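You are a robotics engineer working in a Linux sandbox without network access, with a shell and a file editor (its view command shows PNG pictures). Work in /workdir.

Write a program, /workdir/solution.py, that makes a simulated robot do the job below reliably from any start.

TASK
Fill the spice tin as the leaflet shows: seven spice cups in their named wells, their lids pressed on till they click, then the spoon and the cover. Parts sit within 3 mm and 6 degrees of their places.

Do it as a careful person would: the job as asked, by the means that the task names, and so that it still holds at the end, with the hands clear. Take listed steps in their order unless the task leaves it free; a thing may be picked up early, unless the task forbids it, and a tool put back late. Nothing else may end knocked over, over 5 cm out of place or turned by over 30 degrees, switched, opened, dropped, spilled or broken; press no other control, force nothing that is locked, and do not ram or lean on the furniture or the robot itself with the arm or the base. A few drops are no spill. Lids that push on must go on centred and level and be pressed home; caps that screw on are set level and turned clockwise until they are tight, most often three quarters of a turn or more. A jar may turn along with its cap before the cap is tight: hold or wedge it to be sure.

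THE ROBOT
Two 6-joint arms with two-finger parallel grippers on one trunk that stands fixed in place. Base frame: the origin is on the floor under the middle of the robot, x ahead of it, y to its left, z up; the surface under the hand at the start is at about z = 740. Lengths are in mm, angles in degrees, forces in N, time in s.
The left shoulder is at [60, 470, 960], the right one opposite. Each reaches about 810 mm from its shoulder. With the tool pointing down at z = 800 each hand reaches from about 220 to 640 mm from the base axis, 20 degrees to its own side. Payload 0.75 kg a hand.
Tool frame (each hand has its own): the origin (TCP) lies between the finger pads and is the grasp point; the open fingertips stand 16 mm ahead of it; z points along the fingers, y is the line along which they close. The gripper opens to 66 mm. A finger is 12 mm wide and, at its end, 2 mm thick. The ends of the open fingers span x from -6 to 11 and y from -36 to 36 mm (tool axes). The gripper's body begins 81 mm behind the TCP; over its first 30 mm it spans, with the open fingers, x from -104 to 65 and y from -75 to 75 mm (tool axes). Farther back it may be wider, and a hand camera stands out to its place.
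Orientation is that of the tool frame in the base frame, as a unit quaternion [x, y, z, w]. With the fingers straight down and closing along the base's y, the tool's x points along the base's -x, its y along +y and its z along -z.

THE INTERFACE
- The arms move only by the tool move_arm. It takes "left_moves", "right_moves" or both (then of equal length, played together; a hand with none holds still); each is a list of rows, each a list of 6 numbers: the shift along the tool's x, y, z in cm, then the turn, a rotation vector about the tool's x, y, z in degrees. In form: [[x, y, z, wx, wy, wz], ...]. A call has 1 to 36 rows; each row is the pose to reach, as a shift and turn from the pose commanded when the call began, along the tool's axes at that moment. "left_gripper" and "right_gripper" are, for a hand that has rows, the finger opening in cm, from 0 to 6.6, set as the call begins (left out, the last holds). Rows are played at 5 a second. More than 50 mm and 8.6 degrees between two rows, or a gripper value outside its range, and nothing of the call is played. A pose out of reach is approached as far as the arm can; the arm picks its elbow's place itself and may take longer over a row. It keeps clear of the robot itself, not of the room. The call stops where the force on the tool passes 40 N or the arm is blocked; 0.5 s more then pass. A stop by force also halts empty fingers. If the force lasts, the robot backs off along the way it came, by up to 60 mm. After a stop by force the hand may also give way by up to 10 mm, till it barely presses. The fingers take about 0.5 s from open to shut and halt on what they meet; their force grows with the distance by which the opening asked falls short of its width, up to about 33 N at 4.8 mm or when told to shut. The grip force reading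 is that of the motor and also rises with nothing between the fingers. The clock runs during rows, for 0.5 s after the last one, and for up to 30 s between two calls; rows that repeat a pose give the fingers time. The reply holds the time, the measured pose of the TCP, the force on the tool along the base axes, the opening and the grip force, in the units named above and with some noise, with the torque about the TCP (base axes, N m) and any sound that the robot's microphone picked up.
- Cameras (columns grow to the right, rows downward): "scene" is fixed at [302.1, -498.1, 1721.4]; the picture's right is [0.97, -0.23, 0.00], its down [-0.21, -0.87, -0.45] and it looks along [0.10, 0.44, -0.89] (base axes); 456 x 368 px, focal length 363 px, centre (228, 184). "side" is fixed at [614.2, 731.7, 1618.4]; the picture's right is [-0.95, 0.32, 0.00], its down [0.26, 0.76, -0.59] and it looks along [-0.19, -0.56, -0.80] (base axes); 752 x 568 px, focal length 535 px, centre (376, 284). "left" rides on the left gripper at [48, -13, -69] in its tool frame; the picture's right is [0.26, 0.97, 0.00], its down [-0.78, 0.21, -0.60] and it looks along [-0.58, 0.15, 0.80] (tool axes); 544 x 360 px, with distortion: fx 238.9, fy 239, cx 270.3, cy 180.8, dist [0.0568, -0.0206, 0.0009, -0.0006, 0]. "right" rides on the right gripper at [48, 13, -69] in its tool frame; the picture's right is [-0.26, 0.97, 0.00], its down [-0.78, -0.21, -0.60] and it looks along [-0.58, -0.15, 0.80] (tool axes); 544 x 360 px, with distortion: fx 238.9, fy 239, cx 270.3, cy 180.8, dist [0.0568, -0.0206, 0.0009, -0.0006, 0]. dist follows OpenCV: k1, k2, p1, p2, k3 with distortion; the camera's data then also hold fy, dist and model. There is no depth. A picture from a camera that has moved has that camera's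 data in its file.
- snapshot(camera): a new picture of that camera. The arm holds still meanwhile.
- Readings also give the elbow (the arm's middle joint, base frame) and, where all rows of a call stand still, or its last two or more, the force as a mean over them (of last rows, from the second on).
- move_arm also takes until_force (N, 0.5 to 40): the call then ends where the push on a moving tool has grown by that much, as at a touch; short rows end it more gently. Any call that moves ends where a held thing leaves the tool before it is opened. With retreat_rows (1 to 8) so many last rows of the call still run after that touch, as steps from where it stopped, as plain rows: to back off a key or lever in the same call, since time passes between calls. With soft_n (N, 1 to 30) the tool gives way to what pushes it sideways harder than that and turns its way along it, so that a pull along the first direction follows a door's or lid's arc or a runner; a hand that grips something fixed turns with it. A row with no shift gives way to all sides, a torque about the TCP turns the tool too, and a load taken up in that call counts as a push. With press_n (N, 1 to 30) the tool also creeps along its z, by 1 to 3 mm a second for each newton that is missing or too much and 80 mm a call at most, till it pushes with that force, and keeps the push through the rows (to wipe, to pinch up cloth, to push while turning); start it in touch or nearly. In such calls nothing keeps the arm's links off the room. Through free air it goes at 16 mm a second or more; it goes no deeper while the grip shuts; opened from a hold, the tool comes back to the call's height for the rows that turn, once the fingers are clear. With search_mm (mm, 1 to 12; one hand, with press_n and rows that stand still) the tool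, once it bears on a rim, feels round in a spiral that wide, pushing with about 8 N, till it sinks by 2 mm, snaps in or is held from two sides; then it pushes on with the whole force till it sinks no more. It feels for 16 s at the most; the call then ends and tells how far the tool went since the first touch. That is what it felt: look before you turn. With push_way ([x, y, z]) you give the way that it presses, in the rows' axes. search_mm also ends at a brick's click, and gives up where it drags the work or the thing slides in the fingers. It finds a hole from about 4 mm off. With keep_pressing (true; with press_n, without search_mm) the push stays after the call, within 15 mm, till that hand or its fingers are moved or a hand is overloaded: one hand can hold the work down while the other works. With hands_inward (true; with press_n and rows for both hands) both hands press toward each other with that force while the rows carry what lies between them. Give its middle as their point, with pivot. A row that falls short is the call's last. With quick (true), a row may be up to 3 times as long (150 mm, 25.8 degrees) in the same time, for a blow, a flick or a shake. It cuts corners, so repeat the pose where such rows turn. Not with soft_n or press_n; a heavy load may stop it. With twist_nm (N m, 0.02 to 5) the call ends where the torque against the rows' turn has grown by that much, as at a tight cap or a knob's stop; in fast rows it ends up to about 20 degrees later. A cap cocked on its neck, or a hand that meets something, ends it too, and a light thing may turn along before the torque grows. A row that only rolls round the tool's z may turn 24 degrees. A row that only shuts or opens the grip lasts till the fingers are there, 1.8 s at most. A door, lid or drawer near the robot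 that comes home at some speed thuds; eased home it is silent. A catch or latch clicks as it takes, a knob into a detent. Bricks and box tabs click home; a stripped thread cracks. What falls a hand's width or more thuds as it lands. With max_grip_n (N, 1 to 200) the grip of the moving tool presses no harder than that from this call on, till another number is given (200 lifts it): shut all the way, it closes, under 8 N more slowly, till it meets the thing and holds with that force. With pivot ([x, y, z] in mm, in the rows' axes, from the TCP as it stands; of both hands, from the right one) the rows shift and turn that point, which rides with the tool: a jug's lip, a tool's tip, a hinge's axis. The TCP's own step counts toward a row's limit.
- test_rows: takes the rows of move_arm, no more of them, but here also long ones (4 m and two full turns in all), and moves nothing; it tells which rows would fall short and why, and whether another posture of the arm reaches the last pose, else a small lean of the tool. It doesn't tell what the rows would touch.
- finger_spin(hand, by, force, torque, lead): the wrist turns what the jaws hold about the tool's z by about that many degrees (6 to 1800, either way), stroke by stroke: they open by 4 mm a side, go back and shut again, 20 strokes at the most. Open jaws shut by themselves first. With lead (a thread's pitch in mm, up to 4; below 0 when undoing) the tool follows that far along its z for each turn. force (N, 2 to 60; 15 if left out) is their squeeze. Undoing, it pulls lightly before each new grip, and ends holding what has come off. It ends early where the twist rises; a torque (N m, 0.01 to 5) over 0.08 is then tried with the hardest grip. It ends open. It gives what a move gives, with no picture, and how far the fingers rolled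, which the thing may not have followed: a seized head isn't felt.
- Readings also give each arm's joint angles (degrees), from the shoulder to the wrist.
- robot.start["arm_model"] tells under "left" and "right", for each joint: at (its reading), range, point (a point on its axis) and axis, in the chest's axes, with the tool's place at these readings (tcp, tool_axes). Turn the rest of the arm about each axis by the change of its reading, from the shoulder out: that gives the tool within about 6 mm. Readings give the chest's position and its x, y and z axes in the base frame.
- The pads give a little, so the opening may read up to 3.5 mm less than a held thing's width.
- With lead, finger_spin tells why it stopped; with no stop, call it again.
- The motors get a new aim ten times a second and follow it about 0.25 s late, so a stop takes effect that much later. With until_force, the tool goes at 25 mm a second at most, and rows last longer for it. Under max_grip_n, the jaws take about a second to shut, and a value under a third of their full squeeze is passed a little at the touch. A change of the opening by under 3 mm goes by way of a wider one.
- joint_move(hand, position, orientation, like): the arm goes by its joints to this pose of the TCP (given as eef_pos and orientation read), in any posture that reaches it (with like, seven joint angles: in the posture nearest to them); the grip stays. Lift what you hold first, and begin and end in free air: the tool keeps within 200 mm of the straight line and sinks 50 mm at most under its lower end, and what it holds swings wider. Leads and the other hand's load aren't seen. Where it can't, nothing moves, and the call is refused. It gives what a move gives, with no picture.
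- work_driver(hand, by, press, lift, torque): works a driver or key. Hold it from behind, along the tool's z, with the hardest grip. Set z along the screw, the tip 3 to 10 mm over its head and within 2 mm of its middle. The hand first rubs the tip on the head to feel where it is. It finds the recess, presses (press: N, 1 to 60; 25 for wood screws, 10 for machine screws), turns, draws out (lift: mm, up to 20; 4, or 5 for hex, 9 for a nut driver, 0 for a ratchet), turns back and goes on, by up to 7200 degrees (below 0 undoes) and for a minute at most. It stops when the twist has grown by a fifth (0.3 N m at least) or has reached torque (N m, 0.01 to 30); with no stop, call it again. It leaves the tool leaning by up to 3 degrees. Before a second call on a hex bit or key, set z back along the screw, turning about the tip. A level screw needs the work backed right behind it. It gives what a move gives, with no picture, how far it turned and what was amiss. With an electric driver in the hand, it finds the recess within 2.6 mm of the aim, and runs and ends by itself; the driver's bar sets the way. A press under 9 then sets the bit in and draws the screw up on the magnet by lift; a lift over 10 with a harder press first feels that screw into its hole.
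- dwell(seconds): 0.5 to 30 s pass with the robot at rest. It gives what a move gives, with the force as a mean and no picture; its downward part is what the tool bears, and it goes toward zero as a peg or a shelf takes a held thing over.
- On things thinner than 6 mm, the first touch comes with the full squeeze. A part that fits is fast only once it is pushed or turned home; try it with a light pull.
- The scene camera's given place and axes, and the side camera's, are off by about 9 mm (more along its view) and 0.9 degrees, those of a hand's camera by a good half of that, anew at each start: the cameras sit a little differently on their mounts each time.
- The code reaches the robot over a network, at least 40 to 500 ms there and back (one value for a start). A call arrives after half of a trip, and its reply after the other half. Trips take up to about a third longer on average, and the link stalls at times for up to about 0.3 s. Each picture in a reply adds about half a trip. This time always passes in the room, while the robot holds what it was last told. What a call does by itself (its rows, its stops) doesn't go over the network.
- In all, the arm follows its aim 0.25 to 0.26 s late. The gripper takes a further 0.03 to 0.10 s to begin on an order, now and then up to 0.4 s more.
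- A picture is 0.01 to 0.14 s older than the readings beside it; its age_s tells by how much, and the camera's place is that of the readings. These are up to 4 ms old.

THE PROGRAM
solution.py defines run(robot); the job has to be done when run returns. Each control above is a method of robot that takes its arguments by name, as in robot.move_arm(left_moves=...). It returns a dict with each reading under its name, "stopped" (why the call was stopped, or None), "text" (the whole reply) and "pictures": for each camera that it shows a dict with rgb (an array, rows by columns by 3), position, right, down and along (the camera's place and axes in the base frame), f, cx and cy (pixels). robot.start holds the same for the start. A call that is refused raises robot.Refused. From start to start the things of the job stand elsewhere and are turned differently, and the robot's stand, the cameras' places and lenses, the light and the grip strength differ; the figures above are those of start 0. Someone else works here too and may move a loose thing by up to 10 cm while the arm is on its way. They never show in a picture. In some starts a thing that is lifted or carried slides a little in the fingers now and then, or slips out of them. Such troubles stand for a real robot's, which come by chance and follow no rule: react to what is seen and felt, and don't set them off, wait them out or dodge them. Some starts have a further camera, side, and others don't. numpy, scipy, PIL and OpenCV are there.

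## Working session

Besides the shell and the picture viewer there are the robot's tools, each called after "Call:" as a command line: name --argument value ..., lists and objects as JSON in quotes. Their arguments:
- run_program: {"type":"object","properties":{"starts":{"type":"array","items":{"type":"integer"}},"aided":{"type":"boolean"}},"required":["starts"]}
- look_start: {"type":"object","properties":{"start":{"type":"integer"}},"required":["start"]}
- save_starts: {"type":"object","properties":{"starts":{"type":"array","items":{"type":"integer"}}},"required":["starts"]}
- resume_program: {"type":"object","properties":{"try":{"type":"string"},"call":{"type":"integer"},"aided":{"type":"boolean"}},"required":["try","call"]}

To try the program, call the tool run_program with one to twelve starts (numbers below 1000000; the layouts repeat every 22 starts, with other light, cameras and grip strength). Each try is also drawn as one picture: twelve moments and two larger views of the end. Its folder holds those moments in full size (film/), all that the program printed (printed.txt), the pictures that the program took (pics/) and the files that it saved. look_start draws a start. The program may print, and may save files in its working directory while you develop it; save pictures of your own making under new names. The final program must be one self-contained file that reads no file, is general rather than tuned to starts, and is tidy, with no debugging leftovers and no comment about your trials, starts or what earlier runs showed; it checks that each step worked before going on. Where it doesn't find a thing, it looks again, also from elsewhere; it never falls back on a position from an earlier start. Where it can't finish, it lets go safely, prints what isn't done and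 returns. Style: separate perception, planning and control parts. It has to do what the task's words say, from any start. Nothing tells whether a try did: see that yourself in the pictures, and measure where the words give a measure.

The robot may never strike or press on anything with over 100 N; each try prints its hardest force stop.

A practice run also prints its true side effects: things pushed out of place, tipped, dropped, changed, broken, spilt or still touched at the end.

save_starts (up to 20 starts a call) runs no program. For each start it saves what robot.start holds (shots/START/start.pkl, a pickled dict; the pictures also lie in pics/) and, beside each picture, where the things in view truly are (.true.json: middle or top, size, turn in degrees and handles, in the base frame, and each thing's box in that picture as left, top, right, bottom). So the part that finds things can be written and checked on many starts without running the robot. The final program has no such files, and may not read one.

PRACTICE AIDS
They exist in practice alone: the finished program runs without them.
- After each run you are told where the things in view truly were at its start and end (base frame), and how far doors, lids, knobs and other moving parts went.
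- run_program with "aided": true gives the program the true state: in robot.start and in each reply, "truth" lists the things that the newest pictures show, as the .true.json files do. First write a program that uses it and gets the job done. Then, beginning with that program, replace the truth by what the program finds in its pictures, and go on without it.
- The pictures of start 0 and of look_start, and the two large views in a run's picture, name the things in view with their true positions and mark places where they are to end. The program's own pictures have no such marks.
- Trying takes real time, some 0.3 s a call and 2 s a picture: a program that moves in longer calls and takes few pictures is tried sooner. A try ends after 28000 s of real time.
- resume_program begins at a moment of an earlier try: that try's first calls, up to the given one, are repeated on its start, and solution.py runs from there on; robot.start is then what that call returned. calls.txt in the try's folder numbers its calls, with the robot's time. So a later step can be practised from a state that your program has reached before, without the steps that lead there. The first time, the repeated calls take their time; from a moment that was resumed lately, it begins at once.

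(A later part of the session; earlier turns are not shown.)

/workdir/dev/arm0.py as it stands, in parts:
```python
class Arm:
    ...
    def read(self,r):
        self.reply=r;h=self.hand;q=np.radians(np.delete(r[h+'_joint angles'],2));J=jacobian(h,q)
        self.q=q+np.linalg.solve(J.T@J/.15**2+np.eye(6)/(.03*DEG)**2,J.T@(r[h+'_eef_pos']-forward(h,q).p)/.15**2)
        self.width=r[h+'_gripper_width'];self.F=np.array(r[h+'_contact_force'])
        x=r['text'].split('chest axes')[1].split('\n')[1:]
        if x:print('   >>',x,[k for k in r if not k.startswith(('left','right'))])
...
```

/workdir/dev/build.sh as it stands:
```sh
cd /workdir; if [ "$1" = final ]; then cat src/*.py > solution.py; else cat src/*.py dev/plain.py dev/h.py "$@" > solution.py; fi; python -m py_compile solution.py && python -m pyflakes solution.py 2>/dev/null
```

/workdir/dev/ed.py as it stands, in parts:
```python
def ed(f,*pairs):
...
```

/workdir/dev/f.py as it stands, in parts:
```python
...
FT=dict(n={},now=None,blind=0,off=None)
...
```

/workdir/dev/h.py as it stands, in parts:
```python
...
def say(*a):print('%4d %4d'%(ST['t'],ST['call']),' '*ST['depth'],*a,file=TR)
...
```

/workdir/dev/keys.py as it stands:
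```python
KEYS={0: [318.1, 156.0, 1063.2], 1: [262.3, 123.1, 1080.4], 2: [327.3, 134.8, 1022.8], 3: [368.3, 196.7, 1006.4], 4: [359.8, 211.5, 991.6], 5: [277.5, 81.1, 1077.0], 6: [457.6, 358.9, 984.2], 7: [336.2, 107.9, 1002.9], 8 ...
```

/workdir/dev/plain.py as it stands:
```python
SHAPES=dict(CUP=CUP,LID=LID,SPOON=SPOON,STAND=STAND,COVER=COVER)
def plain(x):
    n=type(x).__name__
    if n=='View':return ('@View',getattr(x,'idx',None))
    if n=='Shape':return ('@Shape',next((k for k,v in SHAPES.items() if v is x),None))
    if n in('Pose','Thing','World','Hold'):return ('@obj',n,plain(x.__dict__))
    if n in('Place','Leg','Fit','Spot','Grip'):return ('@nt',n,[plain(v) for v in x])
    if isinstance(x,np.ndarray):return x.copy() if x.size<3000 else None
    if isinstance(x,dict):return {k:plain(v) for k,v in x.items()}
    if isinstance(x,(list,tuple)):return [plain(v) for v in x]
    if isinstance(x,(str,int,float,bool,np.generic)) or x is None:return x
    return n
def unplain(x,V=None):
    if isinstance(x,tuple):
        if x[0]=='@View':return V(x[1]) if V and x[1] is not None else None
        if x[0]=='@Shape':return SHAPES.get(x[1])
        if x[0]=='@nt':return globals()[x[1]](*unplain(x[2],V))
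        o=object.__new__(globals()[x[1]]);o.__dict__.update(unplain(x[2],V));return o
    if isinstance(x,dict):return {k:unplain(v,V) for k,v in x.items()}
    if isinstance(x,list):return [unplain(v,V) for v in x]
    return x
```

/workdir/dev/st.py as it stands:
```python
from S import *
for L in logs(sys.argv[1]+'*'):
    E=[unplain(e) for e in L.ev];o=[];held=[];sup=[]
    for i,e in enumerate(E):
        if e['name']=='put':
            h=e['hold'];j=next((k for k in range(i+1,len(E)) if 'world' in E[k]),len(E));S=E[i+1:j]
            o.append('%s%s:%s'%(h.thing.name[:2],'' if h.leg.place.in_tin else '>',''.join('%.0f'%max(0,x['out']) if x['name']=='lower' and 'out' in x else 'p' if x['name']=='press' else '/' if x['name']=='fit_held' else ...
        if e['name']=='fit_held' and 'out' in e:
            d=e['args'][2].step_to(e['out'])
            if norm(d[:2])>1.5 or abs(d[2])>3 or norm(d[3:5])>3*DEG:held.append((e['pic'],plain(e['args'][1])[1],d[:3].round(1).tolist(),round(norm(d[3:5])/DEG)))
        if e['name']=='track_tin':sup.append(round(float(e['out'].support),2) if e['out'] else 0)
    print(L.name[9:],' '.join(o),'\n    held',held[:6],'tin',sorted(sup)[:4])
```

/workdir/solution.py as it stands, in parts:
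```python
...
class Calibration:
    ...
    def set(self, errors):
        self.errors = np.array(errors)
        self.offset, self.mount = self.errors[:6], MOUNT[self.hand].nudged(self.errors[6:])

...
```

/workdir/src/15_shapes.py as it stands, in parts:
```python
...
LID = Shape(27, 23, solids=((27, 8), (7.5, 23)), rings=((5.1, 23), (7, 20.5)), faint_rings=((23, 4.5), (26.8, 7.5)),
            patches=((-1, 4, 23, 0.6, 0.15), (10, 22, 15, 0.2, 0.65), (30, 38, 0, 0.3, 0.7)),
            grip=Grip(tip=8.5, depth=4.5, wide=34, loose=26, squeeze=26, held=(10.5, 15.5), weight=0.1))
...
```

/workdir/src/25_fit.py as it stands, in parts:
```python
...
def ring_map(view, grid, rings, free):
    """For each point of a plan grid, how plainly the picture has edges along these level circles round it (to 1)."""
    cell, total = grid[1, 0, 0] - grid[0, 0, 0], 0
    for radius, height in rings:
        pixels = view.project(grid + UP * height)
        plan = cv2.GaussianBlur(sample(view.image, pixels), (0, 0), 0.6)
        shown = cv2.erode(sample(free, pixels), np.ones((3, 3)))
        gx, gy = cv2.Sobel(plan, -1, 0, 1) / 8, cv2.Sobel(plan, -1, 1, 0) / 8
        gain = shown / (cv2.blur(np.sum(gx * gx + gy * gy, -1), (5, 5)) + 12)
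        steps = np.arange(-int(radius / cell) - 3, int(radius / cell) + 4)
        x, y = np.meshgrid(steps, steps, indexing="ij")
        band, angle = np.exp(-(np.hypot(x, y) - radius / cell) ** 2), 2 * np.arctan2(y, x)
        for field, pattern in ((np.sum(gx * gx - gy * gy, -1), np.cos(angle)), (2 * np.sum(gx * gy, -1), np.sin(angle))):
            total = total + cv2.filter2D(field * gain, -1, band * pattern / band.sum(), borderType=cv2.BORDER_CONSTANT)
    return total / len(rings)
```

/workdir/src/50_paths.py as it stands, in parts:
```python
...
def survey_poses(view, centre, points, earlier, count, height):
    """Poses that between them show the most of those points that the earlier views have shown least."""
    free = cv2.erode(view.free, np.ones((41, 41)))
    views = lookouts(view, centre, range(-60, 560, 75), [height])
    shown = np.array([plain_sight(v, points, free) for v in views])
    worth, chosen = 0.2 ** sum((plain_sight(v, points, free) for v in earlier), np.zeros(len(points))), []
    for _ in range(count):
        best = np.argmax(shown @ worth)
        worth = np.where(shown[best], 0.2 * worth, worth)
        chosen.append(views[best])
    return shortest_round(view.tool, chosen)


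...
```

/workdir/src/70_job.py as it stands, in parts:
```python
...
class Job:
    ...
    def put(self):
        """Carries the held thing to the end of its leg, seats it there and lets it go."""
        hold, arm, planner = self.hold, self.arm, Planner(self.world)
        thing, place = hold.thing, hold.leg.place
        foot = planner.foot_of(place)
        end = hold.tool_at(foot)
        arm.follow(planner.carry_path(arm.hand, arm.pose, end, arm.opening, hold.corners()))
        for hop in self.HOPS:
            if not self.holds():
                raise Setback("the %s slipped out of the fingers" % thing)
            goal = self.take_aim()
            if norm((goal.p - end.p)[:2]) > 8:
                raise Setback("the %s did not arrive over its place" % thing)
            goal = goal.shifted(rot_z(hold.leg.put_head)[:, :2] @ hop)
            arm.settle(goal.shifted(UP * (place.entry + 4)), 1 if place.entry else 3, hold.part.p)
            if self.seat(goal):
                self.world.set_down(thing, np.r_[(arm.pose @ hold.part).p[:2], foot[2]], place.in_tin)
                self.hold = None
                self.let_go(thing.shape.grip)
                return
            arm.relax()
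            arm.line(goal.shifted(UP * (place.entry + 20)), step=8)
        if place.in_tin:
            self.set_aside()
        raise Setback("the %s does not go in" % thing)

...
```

```bash
cd /workdir; python dev/st.py 020; grep -n "BRING spoon" -A140 runs/020_start7/trace.txt | cut -d- -f2- | cut -c1-150 | grep -v -E "fit_held" | head -90
```

```text
0 ga:2 ca:1 ch: ch:2 tu:2 ma:1 co:2 mu:2 li:1p li:2p li: li:2p li:1p li:2p li:1p li:4ppp sp: sp:1 co: co:2 
    held [(64, 'LID', [-0.2, -1.8, 0.0], 0)] tin [0, 0.66, 0.68, 0.69]
1 ga: ga:2 ca:1 ch:1 tu:2 ma: ma:1 co:1 mu:1 li:0p li:1p li:3p li:2p li:2pp li: li:2p li:6pp sp: sp:1 co: co:1 
    held [] tin [0.57, 0.61, 0.64, 0.65]
11 ga:1 ca:15p15/2 ch:1 tu:2 ma:2 co:2 mu:2 li:1pp li:5pppppp/2pp li:4pp li:1pp li:4pppppp/1pppppp/2pppppp/3pppppp/2pppppp/1pppppp/2pppppp/2pppppp li>:3p3 li:0pp li:2pp li:1p sp: sp:0 co:4p5 
    held [] tin [0.65, 0.66, 0.69, 0.69]
12 ga:1 ca: 
    held [] tin [0.74, 0.87]
3 ga:2 ca:1 ch:1 tu:2 ma:2 co:1 mu:1 li: li:1p li:2p li: li:1p li:1p li: li:2p li:1pp li:1p sp:1 co: co:1 
    held [(46, 'CUP', [-0.2, 1.5, 0.9], 2), (100, 'LID', [1.0, -1.1, -0.0], 0)] tin [0.61, 0.62, 0.62, 0.65]
4 ga:1 ca:1 ch:1 tu:3 ma:1 co:3 mu:2 li:1p li:1p li:2p li:3p li:2p li:1pp li:0p sp: sp:19p0 co:2 
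    held [] tin [0.65, 0.69, 0.69, 0.71]
6 ga:1 ca: ca>:1 
    held [] tin [0.78, 0.89]
7 ga:1 ca: ca>:1 ca:2 ch:1 tu:3 ma:1 co:2 mu:2 li:0p li: li>:1 li:1p li:0pp li:1p li:0p li:2p li:2p sp: sp>:18p17/17p17/17p16/16p16/16p16/16p16/16p16/16p16 sp>:16p16/0 
    held [(45, 'CUP', [0.1, 1.7, 0.5], 2), (101, 'LID', [0.2, -1.5, -0.0], 0)] tin [0.68, 0.69, 0.69, 0.71]
114.4  740. ]
 670  424   MEASURE_BOWL spoon[ 361.4 -114.4  740. ]
 674  426    look v103 right [ 344.4 -121.4  869. ] w 65.9 spice spoon [360.0, -118.0, 774.0] tilt 0
 674  426    bowl_bearing v103 [ 361.4 -114.4  740. ] -> 1.64
 674  426   CLOSE_IN spoon[ 361.4 -114.4  740. ] leg(right c6 l22 h104>90 tin)
 677  428    look v104 right [ 364.3 -120.   882.5] w 65.9 spice spoon [360.0, -118.0, 774.0] tilt 0
 677  428    fit_part v104 ? [ 361.4 -114.4  740. ] 40 -> fit([ 361.4 -114.2  740.3] t0.0 s1.00/1.00)
 677  428   = True
 677  428   GRASP spoon[ 361.4 -114.2  740. ] leg(right c6 l22 h104>90 tin)
 679  430    look v105 right [ 364.1 -119.5  835.7] w 37.8 spice spoon [360.0, -118.0, 774.0] tilt 0
 679  430    fit_part v105 ? [ 361.4 -114.2  740. ] 40 -> fit([ 361.6 -114.4  740.4] t0.0 s1.00/0.85)
 680  431    settle [ 363.1 -120.3  823. ] 1.50 -> None [ 363.5 -119.9  823.3] F [1.8 1.3 2.9] w 37.8
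 684  434    lower [ 363.1 -120.3  796. ] -> 0.46 [ 362.8 -120.2  796.4] F [0.7 0.  3.2] w 37.8
 688  436    set_fingers 0 20 -> None [ 362.2 -121.   796.4] F [ 0.  -0.4 -0.1] w 5.1
 688  436   = [-14.8   0.1  54.9]
 688  436   ## FAULT ('blind', 0)
 688  436   PUT 
 692  438    look v106 right [349.7  36.2 876.5] w 5.1 spice spoon [349.0, 39.0, 855.0] tilt 1
 695  440    look v107 right [350.1  -3.7 987. ] w 5.1 spice spoon [349.0, -1.0, 966.0] tilt 1
 699  441    SET_ASIDE 
 699  441     PUT 
 701  443      look v108 right [ 363.9 -120.2  875.9] w 5.1 spice spoon [361.0, -117.0, 855.0] tilt 1
 703  444      settle [ 363.2 -120.8  819.4] 1 [-14.8   0.1  54.9] -> None [ 363.6 -120.8  819.8] F [0.5 1.2 2.4] w 5.1
 706  446      lower [ 363.2 -120.8  795.4] -> 17.78 [ 366.  -117.6  813.2] F [-0.3 -2.2 12.2] w 5.1
 707  447      press 3 -> None [ 365.9 -117.4  813. ] F [-2.7 -2.  14.6] w 5.1
 709  448      lower [ 363.2 -120.8  795.4] -> 17.46 [ 366.  -117.1  812.9] F [-1.2 -1.5 12.9] w 5.1
 711  451      look v109 right [ 363.5 -120.   836.3] w 5.1 spice spoon [360.0, -117.0, 815.0] tilt 0
 713  453      settle [ 363.2 -120.8  819.4] 1 [-14.8   0.1  54.9] -> None [ 362.6 -121.2  819.1] F [-5.1 -5.2  1.5] w 5.1
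 716  455      lower [ 363.2 -120.8  795.4] -> 17.05 [ 365.2 -117.8  812.5] F [-2.3 -1.9 12.3] w 5.1
 717  456      press 3 -> None [ 364.9 -116.6  812.2] F [-2.1 -0.6 15.7] w 5.1
 719  457      lower [ 363.2 -120.8  795.4] -> 16.71 [ 364.9 -116.7  812.2] F [-3.  -2.3 11. ] w 5.1
 721  460      look v110 right [ 364.9 -119.4  835.7] w 5.1 spice spoon [362.0, -117.0, 815.0] tilt 3
 722  461      settle [ 362.7 -118.8  819.4] 1 [-14.8   0.1  54.9] -> None [ 363.7 -118.6  819.3] F [ 1.3 -0.5  2.1] w 5.1
 725  463      lower [ 362.7 -118.8  795.4] -> 16.58 [ 364.6 -115.1  812. ] F [-0.2 -1.7 11.6] w 5.1
 726  464      press 3 -> None [ 363.7 -114.4  811.5] F [-3.6 -2.1 14.8] w 5.1
 728  465      lower [ 362.7 -118.8  795.4] -> 15.92 [ 364.7 -114.1  811.4] F [ 1.4  2.2 13.7] w 5.1
 730  468      look v111 right [ 362.8 -118.3  835.6] w 5.1 spice spoon [360.0, -117.0, 816.0] tilt 7
 733  471      settle [ 363.7 -122.7  819.4] 1 [-14.8   0.1  54.9] -> None [ 363.4 -122.3  819.2] F [-0.4 -0.5 -1.8] w 5.1
 736  473      lower [ 363.7 -122.7  795.4] -> 15.93 [ 365.5 -119.3  811.4] F [-1.4 -0.9 13. ] w 5.1
 737  474      press 3 -> None [ 365.3 -118.9  811.2] F [-3.6 -0.6 14.4] w 5.1
 738  475      lower [ 363.7 -122.7  795.4] -> 15.82 [ 365.7 -118.6  811.3] F [-4.1 -1.7 11.2] w 5.1
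 741  478      look v112 right [ 365.7 -121.5  836.6] w 5.1 spice spoon [363.0, -120.0, 817.0] tilt 9
 743  480      settle [ 361.2 -121.3  819.4] 1 [-14.8   0.1  54.9] -> None [ 361.8 -121.4  818.5] F [ 5.9  5.7 -4. ] w 5.1
 746  482      lower [ 361.2 -121.3  795.4] -> 15.94 [ 363.2 -118.7  811.4] F [-1.  -0.7 12.9] w 5.1
 747  483      press 3 -> None [ 363.3 -118.6  811.3] F [-2.9 -2.1 14.8] w 5.1
 748  484      lower [ 361.2 -121.3  795.4] -> 16.01 [ 363.7 -118.1  811.5] F [-2.2 -2.9 11.6] w 5.1
 751  487      look v113 right [ 361.5 -121.1  835.3] w 5.1 spice spoon [359.0, -120.0, 816.0] tilt 9
 753  489      settle [ 365.1 -120.3  819.4] 1 [-14.8   0.1  54.9] -> None [ 365.9 -120.4  819.8] F [-1.  -2.8  1.4] w 5.1
 756  491      lower [ 365.1 -120.3  795.4] -> 15.84 [ 366.3 -118.2  811.3] F [-5.7 -5.3 12.5] w 5.1
 757  492      press 3 -> None [ 366.5 -117.7  811.2] F [-4.7 -3.8 13.9] w 5.1
 758  493      lower [ 365.1 -120.3  795.4] -> 15.70 [ 367.1 -117.2  811.2] F [ 1.3  0.6 12.2] w 5.1
 761  496      look v114 right [ 365.  -119.6  836.1] w 5.1 spice spoon [363.0, -119.0, 817.0] tilt 10
 762  497      settle [ 362.2 -116.9  819.4] 1 [-14.8   0.1  54.9] -> None [ 362.1 -117.3  820.3] F [2.5 1.4 2. ] w 5.1
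 765  499      lower [ 362.2 -116.9  795.4] -> 15.78 [ 363.5 -114.8  811.2] F [-5.6 -5.5 11.1] w 5.1
 766  500      press 3 -> None [ 364.  -113.9  811.3] F [-4.4 -3.  14. ] w 5.1
 768  501      lower [ 362.2 -116.9  795.4] -> 15.76 [ 365.2 -113.3  811.2] F [-0.3 -0.2 12.3] w 5.1
 771  504      look v115 right [ 362.3 -117.2  836.4] w 5.1 spice spoon [359.0, -116.0, 817.0] tilt 10
 772  506      settle [ 364.2 -124.7  819.4] 1 [-14.8   0.1  54.9] -> None [ 363.8 -125.1  819.6] F [-4.9 -4.6  1.7] w 5.1
 775  508      lower [ 364.2 -124.7  795.4] -> 15.97 [ 366.2 -122.   811.4] F [-1.1 -2.5 13.4] w 5.1
 776  509      press 3 -> None [ 366.  -121.7  811.2] F [-1.9 -2.  16.3] w 5.1
 778  510      lower [ 364.2 -124.7  795.4] -> 15.94 [ 366.8 -121.1  811.4] F [ 1.9  0.5 13.7] w 5.1
 781  512      !! put Setback('the spoon does not go in')
 781  512     !! set_aside Setback('the spoon does not go in')
 781  512    !! put Setback('the spoon does not go in')
 781  512   RECOVER 
 783  514   PUT 
 785  516    look v116 right [ 364.8 -119.3  854.3] w 5.1 spice spoon [362.0, -118.0, 835.0] tilt 10
 787  517    settle [ 363.2 -120.8  819.4] 1 [-14.8   0.1  54.9] -> None [ 363.  -120.7  819.5] F [0.6 1.5 2.2] w 5.1
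 790  519    lower [ 363.2 -120.8  795.4] -> 15.98 [ 365.4 -118.1  811.4] F [-2.7 -3.2 12.8] w 5.1
 791  520    press 3 -> None [ 365.4 -118.   811.4] F [-3.4 -2.5 16.2] w 5.1
 792  521    lower [ 363.2 -120.8  795.4] -> 16.19 [ 365.5 -117.7  811.6] F [-0.9 -2.1 12.3] w 5.1
 795  524    look v117 right [ 363.2 -120.8  835.9] w 5.1 spice spoon [361.0, -120.0, 817.0] tilt 11
 796  525    settle [ 363.2 -120.8  819.4] 1 [-14.8   0.1  54.9] -> None [ 363.1 -121.   821. ] F [1.3 0.7 3.1] w 5.1
 800  528    lower [ 363.2 -120.8  795.4] -> -0.61 [ 362.7 -120.2  794.8] F [1.  1.2 3.9] w 5.1
 802  530    set_fingers 30 -> None [ 362.7 -119.6  794.9] F [ 1.6  1.8 -0.9] w 30.1
 805  532    set_fingers 66 -> None [ 363.4 -119.8  869.3] F [ 0.3 -0.2 -4.1] w 65.9
 805  532   MEASURE_BOWL spoon[ 361.6 -114.4  740. ]
 808  534    look v118 right [ 345.6 -120.2  868.1] w 65.9 spice spoon [358.0, -78.0, 745.0] tilt 90
 808  534    bowl_bearing v118 [ 369.7 -105.4  740. ] -> None
 808  534   MEASURE_BOWL spoon[ 369.7 -105.4  740. ]
 809  536    look v119 right [ 353.2 -112.2  866.4] w 65.9 spice spoon [358.0, -78.0, 745.0] tilt 90
 809  536    bowl_bearing v119 [ 369.7 -105.4  740. ] -> None
 809  536   MEASURE_BOWL spoon[ 369.7 -105.4  740. ]
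 811  538    look v120 right [ 353.4 -113.1  867.1] w 65.9 spice spoon [358.0, -78.0, 745.0] tilt 90
 811  538    bowl_bearing v120 [ 369.7 -105.4  740. ] -> None
 811  538   MEASURE_BOWL spoon[ 369.7 -105.4  740. ]
 813  540    look v121 right [ 353.8 -112.3  868.9] w 65.9 spice spoon [358.0, -78.0, 745.0] tilt 90
 813  540    bowl_bearing v121 [ 369.7 -105.4  740. ] -> None
 813  540   MEASURE_BOWL spoon[ 369.7 -105.4  740. ]
 814  542    look v122 right [ 352.6 -112.2  867.4] w 65.9 spice spoon [358.0, -78.0, 745.0] tilt 90
```

```bash
cd /workdir; grep -n -E "FAULT|!!" runs/020_start11/trace.txt | cut -c1-120; n=$(grep -n "does not go in" runs/020_start11/trace.txt | head -1 | cut -d: -f1); m=$(head -$n runs/020_start11/trace.txt | grep -n "BRING" | tail -1 | cut -d: -f1); sed -n "$m,$((m+58))p" runs/020_start11/trace.txt | cut -c1-160
```

```text
89: 195   89   ## FAULT ('off', (5, 0, 0))
176: 307  158   ## FAULT ('off', (0, 5, 0))
284: 445  243   ## FAULT ('off', (4, 0, 0))
385: 558  318   ## FAULT ('off', (0, -4, 0))
502: 706  428    !! put Setback('the lid does not go in')
605: 844  510   ## FAULT ('off', (0, 7, 0))
610: 848  512    !! put Setback('the spoon did not arrive over its place')
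637: 886  536   ## FAULT ('off', (6, 0, 0))
 543  309  BRING lid[ 325.9 -145.   740. ]
 543  309   CLOSE_IN lid[ 325.9 -145.   740. ] leg(left c6 l33 h-91>-90 tin)
 548  311    look v74 left [ 325.7 -136.4  866.5] w 65.8 cup lid [330.0, -142.0, 751.0] tilt 0
 548  311    fit_part v74 ? [ 325.9 -145.   740. ] 40 -> fit([ 322.9 -142.2  740.2] t0.0 s0.71/1.00)
 548  311   = True
 548  311   GRASP lid[ 322.9 -142.2  740. ] leg(left c6 l33 h-91>-90 tin)
 551  313    look v75 left [ 323.5 -134.4  795.4] w 33.8 cup lid [330.0, -142.0, 751.0] tilt 0
 551  313    fit_part v75 ? [ 322.9 -142.2  740. ] 40 -> fit([ 322.9 -142.3  740.2] t0.0 s0.77/0.80)
 552  314    settle [ 323.  -133.5  783.1] 1.50 -> None [ 324.3 -133.8  784.4] F [ 1.4 -1.3  3.3] w 33.8
 556  316    lower [ 323.  -133.5  763.6] -> -0.28 [ 323.3 -133.1  763.3] F [-6.1 12.1  4. ] w 33.8
 558  318    set_fingers 0 26 -> None [ 323.  -133.7  764.9] F [-4.5  7.1  1.3] w 12.5
 558  318   = [-6.3 -0.  25.6]
 558  318   ## FAULT ('off', (0, -4, 0))
 558  318   PUT 
 564  320    look v76 left [475.5 235.6 844. ] w 12.5 cup lid [480.0, 227.0, 832.0] tilt 0
 564  320    fit_part v76 LID [475.5 226.8 819.1] 4 -> fit([474.9 226.5 819.1] t0.0 s0.86/1.00)
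 564  320    fit_held v76 LID [-6.3 -0.  25.6] -> [-6.   0.6 25.8]
 564  320    track_tin v76 [474.9 158.8 740. ] -> fit([474.8 158.6 740.4] t0.2 s0.80/0.44)
 564  320    fit_part v76 CUP [474.2 226.8 744.2] 2 -> fit([475.6 226.  744.2] t0.0 s0.77/0.35)
 567  322    settle [476.3 230.9 815.1] 1 [-6.   0.6 25.8] -> None [476.1 231.1 815. ] F [-4.9  2.4  1.5] w 12.5
 569  323    lower [476.3 230.9 805.1] -> 3.91 [477.8 230.2 809. ] F [-3.8  2.2  5.1] w 12.5
 570  324    press 4 -> None [478.2 230.9 808.5] F [-3.9  1.6  8.5] w 12.5
 571  325    press 4 -> None [478.5 231.4 807.7] F [-0.1  0.2 14.4] w 12.5
 573  326    press 4 -> None [477.5 233.1 805.9] F [ 1.  -2.  16.3] w 12.7
 574  327    press 4 -> None [477.2 233.5 805.7] F [ 3.1 -2.2 19.1] w 12.7
 575  328    press 4 -> None [476.6 234.1 805. ] F [-0.2 -2.2 25.1] w 12.7
 576  329    press 4 -> None [476.3 234.6 804.9] F [ 1.1 -4.3 29.1] w 12.7
 580  332    look v77 left [476.7 230.4 831.7] w 12.5 cup lid [481.0, 221.0, 822.0] tilt 11
 580  332    fit_part v77 LID [476.2 221.2 807. ] 4 -> fit([475.9 222.4 807. ] t0.0 s0.54/1.00)
 580  332    fit_held v77 LID [-6.   0.6 25.8] -> [-7.   1.  25.1]
 580  332    track_tin v77 [474.8 158.6 740. ] -> fit([475.  158.6 740.5] t0.3 s0.73/0.41)
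 580  332    fit_part v77 CUP [474.3 226.8 744.2] 2 -> fit([475.8 226.8 744.2] t0.0 s0.95/0.25)
 581  333    settle [475.4 234.5 815.2] 1 [-7.   1.  25.1] -> None [475.  234.8 816.8] F [ 1.9 -0.3  2.8] w 12.5
 585  335    lower [475.4 234.5 805.2] -> 1.20 [476.2 234.5 806.4] F [-7.5  1.9  2.8] w 12.5
 586  336    press 4 -> None [476.1 234.2 805.6] F [-4.6  0.3  5.9] w 12.5
 587  337    press 4 -> None [476.1 234.2 805.2] F [-1.2 -1.4 11.6] w 12.5
 588  338    press 4 -> None [476.1 234.8 805.2] F [-3.  -1.4 15.9] w 12.5
 589  339    press 4 -> None [476.1 234.9 805.3] F [ 0.  -3.7 19.5] w 12.5
 591  340    press 4 -> None [475.8 235.  804.9] F [-0.3 -4.4 23.8] w 12.7
 592  341    press 4 -> None [475.9 235.2 804.8] F [ 2.6 -7.1 27.7] w 12.7
 595  344    look v78 left [475.4 234.5 831.1] w 12.5 cup lid [479.0, 225.0, 821.0] tilt 12
 595  344    fit_part v78 LID [474.1 226.5 806.1] 4 -> fit([474.1 226.6 806.1] t0.0 s0.54/1.00)
 595  344    fit_held v78 LID [-7.   1.  25.1] -> [-7.2  0.9 25. ]
 595  344    track_tin v78 [475.  158.6 740. ] -> fit([474.6 158.8 740.2] t0.2 s0.75/0.40)
 595  344    fit_part v78 CUP [473.7 226.9 744. ] 2 -> fit([474.7 227.6 744. ] t0.0 s1.00/0.33)
 599  347    settle [475.8 233.2 814.9] 1 [-7.2  0.9 25. ] -> None [475.5 234.  814.4] F [-1.9  0.5 -4.8] w 12.5
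 601  348    lower [475.8 233.2 804.9] -> 2.04 [477.2 233.6 806.9] F [-1.4  1.2  6.1] w 12.5
 602  349    press 4 -> None [476.1 233.6 805. ] F [2.8 0.7 9.9] w 12.5
 603  350    press 4 -> None [475.6 234.  805. ] F [ 2.4 -1.8 12.8] w 12.5
 604  351    press 4 -> None [475.3 234.8 805. ] F [-0.3 -1.9 17.3] w 12.5
 605  352    press 4 -> None [475.1 235.4 805. ] F [ 2.2 -3.4 21.4] w 12.7
 607  353    press 4 -> None [475.  235.3 804.7] F [-0.1 -4.6 24.7] w 12.5
 608  354    press 4 -> None [475.3 235.3 804.5] F [ 4.2 -7.3 30.1] w 12.5
 611  357    look v79 left [475.6 232.8 830.7] w 12.5 cup lid [480.0, 224.0, 821.0] tilt 13
 611  357    fit_part v79 LID [474.6 225.  805.8] 4 -> fit([474.6 225.2 805.8] t0.0 s0.55/1.00)
 611  357    fit_held v79 LID [-7.2  0.9 25. ] -> [-7.2  0.9 25. ]
 611  357    track_tin v79 [474.6 158.8 740. ] -> fit([474.9 158.9 740.2] t0.3 s0.72/0.39)
 611  357    fit_part v79 CUP [473.9 227.1 743.9] 2 -> fit([474.  227.7 743.9] t0.0 s1.00/0.31)
 614  359    settle [475.2 237.1 814.9] 1 [-7.2  0.9 25. ] -> None [475.7 237.7 815.6] F [-7.6  2.   2.4] w 12.5
```

```bash
cd /workdir
cat > dev/lint.py <<'E'
import ast,re,sys,builtins
src=open('/workdir/solution.py').read();tree=ast.parse(src)
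for i,l in enumerate(src.split('\n'),1):
    if len(l)>120 or l!=l.rstrip():print('long/trailing',i,len(l))
loads={n.id for n in ast.walk(tree) if isinstance(n,ast.Name) and isinstance(n.ctx,ast.Load)}|{n.attr for n in ast.walk(tree) if isinstance(n,ast.Attribute) and isinstance(n.ctx,ast.Load)}
defined=set()
for n in ast.walk(tree):
    if isinstance(n,(ast.FunctionDef,ast.ClassDef)):defined.add(n.name)
    if isinstance(n,ast.Name) and isinstance(n.ctx,ast.Store):defined.add(n.id)
    if isinstance(n,ast.Attribute) and isinstance(n.ctx,ast.Store):defined.add(n.attr)
    if isinstance(n,ast.alias):defined.add(n.asname or n.name)
    if isinstance(n,ast.arg):defined.add(n.arg)
print('unused',sorted(d for d in defined-loads if not d.startswith('_')))
print('undefined',sorted({n.id for n in ast.walk(tree) if isinstance(n,ast.Name)}-defined-set(dir(builtins))))
for f in ast.walk(tree):
    if isinstance(f,ast.FunctionDef):
        used={n.id for n in ast.walk(f) if isinstance(n,ast.Name) and isinstance(n.ctx,ast.Load)}
        loc={a.arg for a in f.args.args}|{n.id for n in ast.walk(f) if isinstance(n,ast.Name) and isinstance(n.ctx,ast.Store)}
        u=loc-used-{'self','_'}
        if u:print(f.name,'unused locals',u)
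print(len(src.split('\n')),'lines')
E
sh dev/build.sh final; python dev/lint.py; cat dev/ed.py
```

```text
long/trailing 456 121
unused []
undefined ['setback', 'trouble']
1786 lines
def ed(f,*pairs):
    import glob
    p=glob.glob('/workdir/src/'+f+'*')[0];s=open(p).read()
    for a,b in zip(pairs[::2],pairs[1::2]):
        if isinstance(a,tuple):
            i=s.index(a[0]);j=s.index(a[1],i+len(a[0])) if a[1] else len(s);s=s[:i]+b+s[j:]
        else:
            assert s.count(a)==1,(s.count(a),a);s=s.replace(a,b)
    open(p,'w').write(s)
```

```bash
cd /workdir; grep -h -B12 "left the tool" runs/018_start12[49]/trace.txt runs/019_start152/trace.txt | grep -E "GRASP|\*\*" | cut -c1-130; for s in 018_start124 018_start129 019_start152; do grep -A8 "FIND_AGAIN" runs/$s/trace.txt | grep -E "FIND_AGAIN|CLOSE_IN" | cut -c1-100; done; grep -n "FAULT" -A14 runs/020_start4/trace.txt | cut -c1-150; grep -n "FAULT" -A14 runs/020_start12/trace.txt | cut -c1-150
```

```text
 295  122   GRASP chilli[346.5  92.1 740. ] leg(right c10 l38 h99>63 tin)
 313  131    ** None stopped in row 11 (right hand): the held thing left the tool; the commanded pose is now the measured one
 395  167   GRASP turmeric[463.4 495.3 740. ] leg(left c11 l43 h-57>-59 tin)
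 410  175    ** None stopped in row 9 (left hand): the held thing left the tool; the commanded pose is now the measured one
 184  101   GRASP chilli[292.3 299.9 740. ] leg(left c7 l33 h-141>-59 tin)
 197  109    ** None stopped in row 10 (left hand): the held thing left the tool; the commanded pose is now the measured one
 144   62   GRASP garam masala[448.1 258.5 740. ] leg(left c3 l28 h-95>-78 tin)
 155   70    ** None stopped in row 10 (left hand): the held thing left the tool; the commanded pose is now the measured one
 319  135    FIND_AGAIN chilli[396.7  75.4 740. ]
 338  142   CLOSE_IN chilli[374.8  94.7 740. ] leg(right c11 l43 h97>69 tin)
 417  179    FIND_AGAIN turmeric[473.3 496.8 740. ]
 431  185   CLOSE_IN turmeric[461.4 493.5 740. ] leg(left c11 l43 h-57>-59 tin)
 203  113    FIND_AGAIN chilli[313.  291.6 740. ]
 213  119   CLOSE_IN chilli[296.  292.1 740. ] leg(left c7 l33 h-127>-59 tin)
 159   74    FIND_AGAIN garam masala[458.2 250.5 740. ]
 169   80   CLOSE_IN garam masala[462.7 268.2 740. ] leg(left c3 l28 h-87>-78 tin)
460: 759  368   ## FAULT ('slip', 6)
461- 759  368   PUT 
462- 762  370    set_fingers 11.10 -> None [ 403.1 -111.7  859.5] F [ 0.9  0.8 -4.8] w 11.0
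463- 766  372    set_fingers 0 20 -> None [ 404.2 -110.3  883.3] F [-1.5 -0.9 -2.6] w 0.0
464- 766  372    !! put Setback('injected slip')
465- 766  372   RECOVER 
466- 769  374    set_fingers 10.00 -> None [ 404.1 -110.2  884. ] F [-2.1 -1.3 -0.9] w 9.9
467- 771  376    FIND_AGAIN spoon[ 402.9 -106.3  740. ]
468- 774  378     look v90 right [ 385.1 -168.4  929.7] w 66.0 spice spoon [404.0, -107.0, 774.0] tilt 0
469- 779  380     look v91 right [484.5 -93.3 928.3] w 66.0 spice spoon [404.0, -107.0, 774.0] tilt 0
470- 784  382     look v92 right [333.9 -93.6 929.5] w 66.0 spice spoon [404.0, -107.0, 774.0] tilt 0
471- 784  382   MEASURE_BOWL spoon[ 402.8 -107.7  740. ]
472- 792  384    look v93 right [ 382.4 -115.3  867.3] w 66.0 spice spoon [404.0, -107.0, 774.0] tilt 0
473- 792  384    bowl_bearing v93 [ 402.  -106.8  740. ] -> 1.39
474- 792  384   CLOSE_IN spoon[ 402.  -106.8  740. ] leg(right c7 l28 h80>87 tin)
89: 176   91   ## FAULT ('slip', 12)
90- 176   91   PUT 
91- 180   93    set_fingers 58.20 -> None [588.5 388.2 838.9] F [ 0.2 -0.1  0.1] w 58.2
92- 184   95    set_fingers 0 20 -> None [591.7 387.9 865.1] F [ 7.3 -0.1 -3.4] w 0.0
93- 184   95    !! put Setback('injected slip')
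94- 184   95   RECOVER 
95- 186   97    set_fingers 10.00 -> None [591.4 387.8 865.5] F [ 6.7  0.2 -0.9] w 10.0
96- 188   99    FIND_AGAIN cardamom[591.7 387.9 740. ]
97- 190  101     look v34 left [527.1 487.8 930.1] w 65.8 cardamom cup [516.0, 601.0, 767.0] tilt 90
98- 193  103     look v35 left [527.1 412.3 930.8] w 65.8 turmeric cup [656.0, 377.0, 761.0] tilt 0
99- 195  105     look v36 left [525.5 338.  929.1] w 65.8 coriander cup [590.0, 286.0, 761.0] tilt 0
100- 204  108     look v37 right [275.3   6.6 968.6] w 66.0 cup lid [313.0, 60.0, 751.0] tilt 0
101- 205  110     look v38 right [276.7   6.8 969.5] w 66.0 cup lid [313.0, 60.0, 751.0] tilt 0
102- 206  112     look v39 right [277.5   6.9 970.5] w 66.0 cup lid [313.0, 60.0, 751.0] tilt 0
103- 216  115     look v40 left [522.9 263.  998. ] w 65.8 coriander cup [590.0, 286.0, 761.0] tilt 0
```

```bash
cd /workdir/dev; python - <<'E'
from ed import ed
ed('25','''        for field, pattern in ((np.sum(gx * gx - gy * gy, -1), np.cos(angle)), (2 * np.sum(gx * gy, -1), np.sin(angle))):
            total = total + cv2.filter2D(field * gain, -1, band * pattern / band.sum(), borderType=cv2.BORDER_CONSTANT)
''','''        for field, pattern in ((gx * gx - gy * gy, np.cos(angle)), (2 * gx * gy, np.sin(angle))):
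            kernel = band * pattern / band.sum()
            total = total + cv2.filter2D(field.sum(-1) * gain, -1, kernel, borderType=cv2.BORDER_CONSTANT)
''')
ed('50','''        worth = np.where(shown[best], 0.2 * worth, worth)
''','''        worth = np.where(shown[best], 0.2 * worth, worth)
        shown[best] = False
''')
ed('70','''        """Carries the held thing to the end of its leg, seats it there and lets it go."""
''','''        """Carries the held thing to the end of its leg, seats it there and lets it go.

        What does not go in is set aside for a fresh grip; a lid soon, as the pressing may tilt it in the fingers.
        """
''','''        for hop in self.HOPS:
''','''        for hop in self.HOPS[:2] if thing.shape is LID else self.HOPS:
''')
E
cd ..; python - <<'E'
s=open('dev/f.py').read()
i=s.index('PLANS={');j=s.index('FT=dict')
s=s[:i]+'''PLANS={
13:{('LID',2):('off',(0,5,0)),('LID',6):('off',(0,-5,0)),'spoon':(60,70,0),'cover':(-50,-70,0)},
14:{('SPOON',1):('off',(0,4.5,0)),'spoon':(-40,-80,0),'cover':(60,0,0),('COVER',1):('off',(0,6,0))},
16:{('SPOON',1):('off',(4.5,0,0)),('COVER',1):('blind',0),('LID',3):('off',(0,-5,0))},
19:{('SPOON',1):('off',(0,-4.5,0)),('COVER',1):('off',(0,-6,0)),('LID',3):('off',(-5,0,0))},
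20:{('SPOON',1):('off',(-4.5,0,0)),'cover':(0,-90,0)},
}
_bring=Job.bring
def bring(j,t,p):
    if t.name in FT['plan']:say('## FAULT moved');t.foot=t.foot+FT['plan'][t.name]
    return _bring(j,t,p)
Job.bring=bring
'''+s[j:]
open('dev/f.py','w').write(s)
E
sh dev/build.sh final; python dev/lint.py; sh dev/build.sh dev/keys.py dev/f.py
```

```text
unused []
undefined ['setback', 'trouble']
1791 lines
```

Call:
run_program --starts '[13,14,16,19,20]' --aided true

```text
start 13: the program ran to its end; ended at 800 s after 446 calls; force stops 0; side effects: none; picture: runs/021_start13/film.png
truly, at the start (base frame, mm): spice tin middle [468.0, 90.0, 760.0], turned -88.0 degrees; garam masala cup middle [514.0, 273.0, 761.0], turned -44.0 degrees; turmeric cup middle [380.0, 600.0, 761.0], turned -73.0 degrees; chilli cup middle [289.0, 246.0, 761.0], turned 131.0 degrees; cardamom cup middle [523.0, 477.0, 761.0], turned 119.0 degrees; mustard cup middle [263.0, 490.0, 761.0], turned 57.0 degrees; coriander cup middle [388.0, 472.0, 761.0], turned -138.0 degrees; mace cup middle [330.0, 357.0, 761.0], turned 52.0 degrees; spice spoon middle [353.0, -72.0, 774.0], turned -92.0 degrees; tin cover middle [472.0, -241.0, 787.0], turned -83.0 degrees; cup lid middle [239.0, 352.0, 751.0], turned -133.0 degrees; cup lid middle [252.0, -249.0, 751.0], turned 51.0 degrees; cup lid middle [265.0, -4.0, 751.0], turned -63.0 degrees; cup lid middle [291.0, 143.0, 751.0], turned 147.0 degrees; cup lid middle [307.0, -433.0, 751.0], turned 175.0 degrees; cup lid middle [269.0, -120.0, 751.0], turned -65.0 degrees
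truly, at the end (base frame, mm): spice tin middle [471.0, 85.0, 760.0], turned -88.0 degrees; garam masala cup middle [470.0, 84.0, 765.0], turned -35.0 degrees; turmeric cup middle [472.0, 17.0, 765.0], turned -131.0 degrees; chilli cup middle [529.0, 52.0, 765.0], turned -154.0 degrees; cardamom cup middle [527.0, 121.0, 765.0], turned 90.0 degrees; mustard cup middle [469.0, 152.0, 765.0], turned 115.0 degrees; coriander cup middle [410.0, 117.0, 765.0], turned -137.0 degrees; mace cup middle [412.0, 48.0, 765.0], turned 65.0 degrees; spice spoon middle [381.0, 81.0, 786.0], turned -88.0 degrees; tin cover middle [470.0, 85.0, 801.0], turned -100.0 degrees; cup lid middle [529.0, 52.0, 793.0], turned -51.0 degrees; cup lid middle [412.0, 48.0, 793.0], turned -6.0 degrees; cup lid middle [470.0, 84.0, 793.0], turned -9.0 degrees; cup lid middle [527.0, 121.0, 793.0], turned -148.0 degrees; cup lid middle [410.0, 117.0, 793.0], turned 155.0 degrees; cup lid middle [469.0, 152.0, 793.0], turned -38.0 degrees
The tin is filled and covered.

start 14: the program ran to its end; ended at 834 s after 442 calls; force stops 0; side effects: none; picture: runs/021_start14/film.png
truly, at the start (base frame, mm): spice tin middle [543.0, 9.0, 760.0], turned -87.0 degrees; garam masala cup middle [370.0, 115.0, 761.0], turned 84.0 degrees; turmeric cup middle [467.0, 493.0, 761.0], turned -174.0 degrees; chilli cup middle [416.0, 217.0, 761.0], turned 79.0 degrees; cardamom cup middle [456.0, 333.0, 761.0], turned -92.0 degrees; mustard cup middle [351.0, 343.0, 761.0], turned -85.0 degrees; coriander cup middle [578.0, 366.0, 761.0], turned 113.0 degrees; mace cup middle [551.0, 479.0, 761.0], turned 39.0 degrees; spice spoon middle [427.0, -192.0, 774.0], turned -86.0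 degrees; tin cover middle [585.0, -317.0, 787.0], turned -90.0 degrees; cup lid middle [335.0, 227.0, 751.0], turned -173.0 degrees; cup lid middle [378.0, 15.0, 751.0], turned -89.0 degrees; cup lid middle [346.0, -91.0, 751.0], turned -70.0 degrees; cup lid middle [347.0, -170.0, 751.0], turned -92.0 degrees; cup lid middle [413.0, -272.0, 751.0], turned 167.0 degrees; cup lid middle [327.0, -456.0, 751.0], turned -144.0 degrees
truly, at the end (base frame, mm): spice tin middle [544.0, 11.0, 760.0], turned -87.0 degrees; garam masala cup middle [544.0, 12.0, 765.0], turned 138.0 degrees; turmeric cup middle [549.0, -56.0, 765.0], turned -176.0 degrees; chilli cup middle [606.0, -19.0, 765.0], turned 44.0 degrees; cardamom cup middle [600.0, 48.0, 765.0], turned -69.0 degrees; mustard cup middle [542.0, 78.0, 765.0], turned -66.0 degrees; coriander cup middle [484.0, 41.0, 765.0], turned 96.0 degrees; mace cup middle [488.0, -25.0, 765.0], turned -48.0 degrees; spice spoon middle [455.0, 6.0, 786.0], turned -86.0 degrees; tin cover middle [545.0, 12.0, 801.0], turned -91.0 degrees; cup lid middle [600.0, 48.0, 793.0], turned -117.0 degrees; cup lid middle [484.0, 41.0, 793.0], turned -63.0 degrees; cup lid middle [542.0, 78.0, 793.0], turned -46.0 degrees; cup lid middle [544.0, 12.0, 793.0], turned -143.0 degrees; cup lid middle [488.0, -25.0, 793.0], turned 147.0 degrees; cup lid middle [606.0, -19.0, 793.0], turned -167.0 degrees
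The tin is filled and covered.

start 16: the program ran to its end; ended at 716 s after 493 calls; force stops 0; side effects: none; picture: runs/021_start16/film.png
truly, at the start (base frame, mm): spice tin middle [504.0, 7.0, 760.0], turned -87.0 degrees; garam masala cup middle [381.0, 485.0, 761.0], turned 153.0 degrees; turmeric cup middle [576.0, 192.0, 761.0], turned 165.0 degrees; chilli cup middle [348.0, 403.0, 761.0], turned -8.0 degrees; cardamom cup middle [682.0, 356.0, 761.0], turned 168.0 degrees; mustard cup middle [508.0, 376.0, 761.0], turned -179.0 degrees; coriander cup middle [587.0, 436.0, 761.0], turned 5.0 degrees; mace cup middle [342.0, 261.0, 761.0], turned -5.0 degrees; spice spoon middle [432.0, -155.0, 774.0], turned -80.0 degrees; tin cover middle [500.0, -310.0, 787.0], turned -90.0 degrees; cup lid middle [326.0, 107.0, 751.0], turned -97.0 degrees; cup lid middle [294.0, 24.0, 751.0], turned 179.0 degrees; cup lid middle [299.0, -102.0, 751.0], turned 75.0 degrees; cup lid middle [292.0, -182.0, 751.0], turned -86.0 degrees; cup lid middle [296.0, -281.0, 751.0], turned 122.0 degrees; cup lid middle [298.0, -397.0, 751.0], turned -125.0 degrees
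truly, at the end (base frame, mm): spice tin middle [505.0, 7.0, 760.0], turned -87.0 degrees; garam masala cup middle [505.0, 6.0, 765.0], turned 159.0 degrees; turmeric cup middle [508.0, -62.0, 765.0], turned 175.0 degrees; chilli cup middle [565.0, -24.0, 765.0], turned 15.0 degrees; cardamom cup middle [562.0, 43.0, 765.0], turned 133.0 degrees; mustard cup middle [502.0, 75.0, 765.0], turned 169.0 degrees; coriander cup middle [444.0, 37.0, 765.0], turned -27.0 degrees; mace cup middle [447.0, -31.0, 765.0], turned 11.0 degrees; spice spoon middle [416.0, 1.0, 786.0], turned -88.0 degrees; tin cover middle [505.0, 7.0, 801.0], turned -100.0 degrees; cup lid middle [562.0, 43.0, 793.0], turned -43.0 degrees; cup lid middle [502.0, 75.0, 793.0], turned -150.0 degrees; cup lid middle [447.0, -31.0, 793.0], turned 26.0 degrees; cup lid middle [565.0, -24.0, 793.0], turned -137.0 degrees; cup lid middle [508.0, -62.0, 793.0], turned 72.0 degrees; cup lid middle [444.0, 37.0, 793.0], turned -170.0 degrees
Setback: the lid is not where it was.
Setback: the lid does not go in.
Setback: the tin was lost from sight.
The tin is filled and covered.

start 19: the program ran to its end; ended at 300 s after 146 calls; force stops 0; side effects: none; picture: runs/021_start19/film.png
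truly, at the start (base frame, mm): spice tin middle [470.0, -9.0, 760.0], turned -87.0 degrees; garam masala cup middle [595.0, 171.0, 761.0], turned 17.0 degrees; turmeric cup middle [516.0, 415.0, 761.0], turned 31.0 degrees; chilli cup middle [291.0, 300.0, 761.0], turned -68.0 degrees; cardamom cup middle [417.0, 340.0, 761.0], turned 169.0 degrees; mustard cup middle [321.0, 462.0, 761.0], turned -9.0 degrees; coriander cup middle [645.0, 297.0, 761.0], turned 134.0 degrees; mace cup middle [504.0, 182.0, 761.0], turned -28.0 degrees; spice spoon middle [338.0, -170.0, 774.0], turned -90.0 degrees; tin cover middle [480.0, -322.0, 787.0], turned -95.0 degrees; cup lid middle [325.0, 168.0, 751.0], turned -87.0 degrees; cup lid middle [255.0, -195.0, 751.0], turned -53.0 degrees; cup lid middle [262.0, -70.0, 751.0], turned 3.0 degrees; cup lid middle [235.0, -284.0, 751.0], turned 143.0 degrees; cup lid middle [248.0, -459.0, 751.0], turned -173.0 degrees; cup lid middle [266.0, -374.0, 751.0], turned -88.0 degrees
truly, at the end (base frame, mm): spice tin middle [471.0, -9.0, 760.0], turned -87.0 degrees; garam masala cup middle [471.0, -9.0, 765.0], turned -10.0 degrees; turmeric cup middle [516.0, 415.0, 761.0], turned 31.0 degrees; chilli cup middle [291.0, 300.0, 761.0], turned -68.0 degrees; cardamom cup middle [346.0, 317.0, 767.0], turned 101.0 degrees; mustard cup middle [321.0, 462.0, 761.0], turned -9.0 degrees; coriander cup middle [645.0, 297.0, 761.0], turned 134.0 degrees; mace cup middle [504.0, 182.0, 761.0], turned -28.0 degrees; spice spoon middle [338.0, -170.0, 774.0], turned -90.0 degrees; tin cover middle [480.0, -322.0, 787.0], turned -95.0 degrees; cup lid middle [325.0, 168.0, 751.0], turned -87.0 degrees; cup lid middle [255.0, -195.0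, 751.0], turned -53.0 degrees; cup lid middle [262.0, -70.0, 751.0], turned 3.0 degrees; cup lid middle [235.0, -284.0, 751.0], turned 143.0 degrees; cup lid middle [248.0, -459.0, 751.0], turned -173.0 degrees; cup lid middle [266.0, -374.0, 751.0], turned -88.0 degrees
Setback: the move stopped: stopped in row 11 (left hand): the held thing left the tool; the commanded pose is now the measured one.
Giving up: the cardamom cup is not to be found.
Not done: the cardamom cup is not in its well; the chilli cup is not in its well; the turmeric cup is not in its well; the mace cup is not in its well; the coriander cup is not in its well; the mustard cup is not in its well; the garam masala cup has no lid on; the cardamom cup has no lid on; the chilli cup has no lid on; the turmeric cup has no lid on; the mace cup has no lid on; the coriander cup has no lid on; the mustard cup has no lid on; the spoon is not in its socket; the cover is not on

start 20: the program ran to its end; ended at 691 s after 444 calls; force stops 0; side effects: none; picture: runs/021_start20/film.png
truly, at the start (base frame, mm): spice tin middle [486.0, -2.0, 760.0], turned -86.0 degrees; garam masala cup middle [447.0, 262.0, 761.0], turned 93.0 degrees; turmeric cup middle [543.0, 458.0, 761.0], turned -164.0 degrees; chilli cup middle [304.0, 107.0, 761.0], turned 130.0 degrees; cardamom cup middle [642.0, 304.0, 761.0], turned 171.0 degrees; mustard cup middle [472.0, 365.0, 761.0], turned 163.0 degrees; coriander cup middle [557.0, 371.0, 761.0], turned -160.0 degrees; mace cup middle [378.0, 393.0, 761.0], turned 179.0 degrees; spice spoon middle [374.0, -206.0, 774.0], turned -108.0 degrees; tin cover middle [533.0, -277.0, 787.0], turned -92.0 degrees; cup lid middle [303.0, 5.0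, 751.0], turned -176.0 degrees; cup lid middle [306.0, 294.0, 751.0], turned -112.0 degrees; cup lid middle [303.0, -97.0, 751.0], turned -7.0 degrees; cup lid middle [295.0, -186.0, 751.0], turned 163.0 degrees; cup lid middle [299.0, -277.0, 751.0], turned -77.0 degrees; cup lid middle [360.0, -374.0, 751.0], turned 159.0 degrees
truly, at the end (base frame, mm): spice tin middle [488.0, -2.0, 760.0], turned -85.0 degrees; garam masala cup middle [489.0, -1.0, 765.0], turned 91.0 degrees; turmeric cup middle [495.0, -69.0, 765.0], turned -166.0 degrees; chilli cup middle [551.0, -30.0, 765.0], turned 113.0 degrees; cardamom cup middle [543.0, 37.0, 765.0], turned 164.0 degrees; mustard cup middle [483.0, 65.0, 765.0], turned 164.0 degrees; coriander cup middle [427.0, 28.0, 765.0], turned 155.0 degrees; mace cup middle [433.0, -40.0, 765.0], turned 175.0 degrees; spice spoon middle [400.0, -10.0, 786.0], turned -85.0 degrees; tin cover middle [488.0, -1.0, 801.0], turned -92.0 degrees; cup lid middle [483.0, 65.0, 793.0], turned -139.0 degrees; cup lid middle [543.0, 37.0, 793.0], turned -56.0 degrees; cup lid middle [495.0, -69.0, 793.0], turned -62.0 degrees; cup lid middle [427.0, 28.0, 793.0], turned 124.0 degrees; cup lid middle [489.0, -1.0, 793.0], turned -123.0 degrees; cup lid middle [551.0, -30.0, 793.0], turned 117.0 degrees
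Setback: the garam masala cup is not where it was.
Setback: the move stopped: stopped in row 10 (right hand): the held thing left the tool; the commanded pose is now the measured one.
The tin is filled and covered.
```

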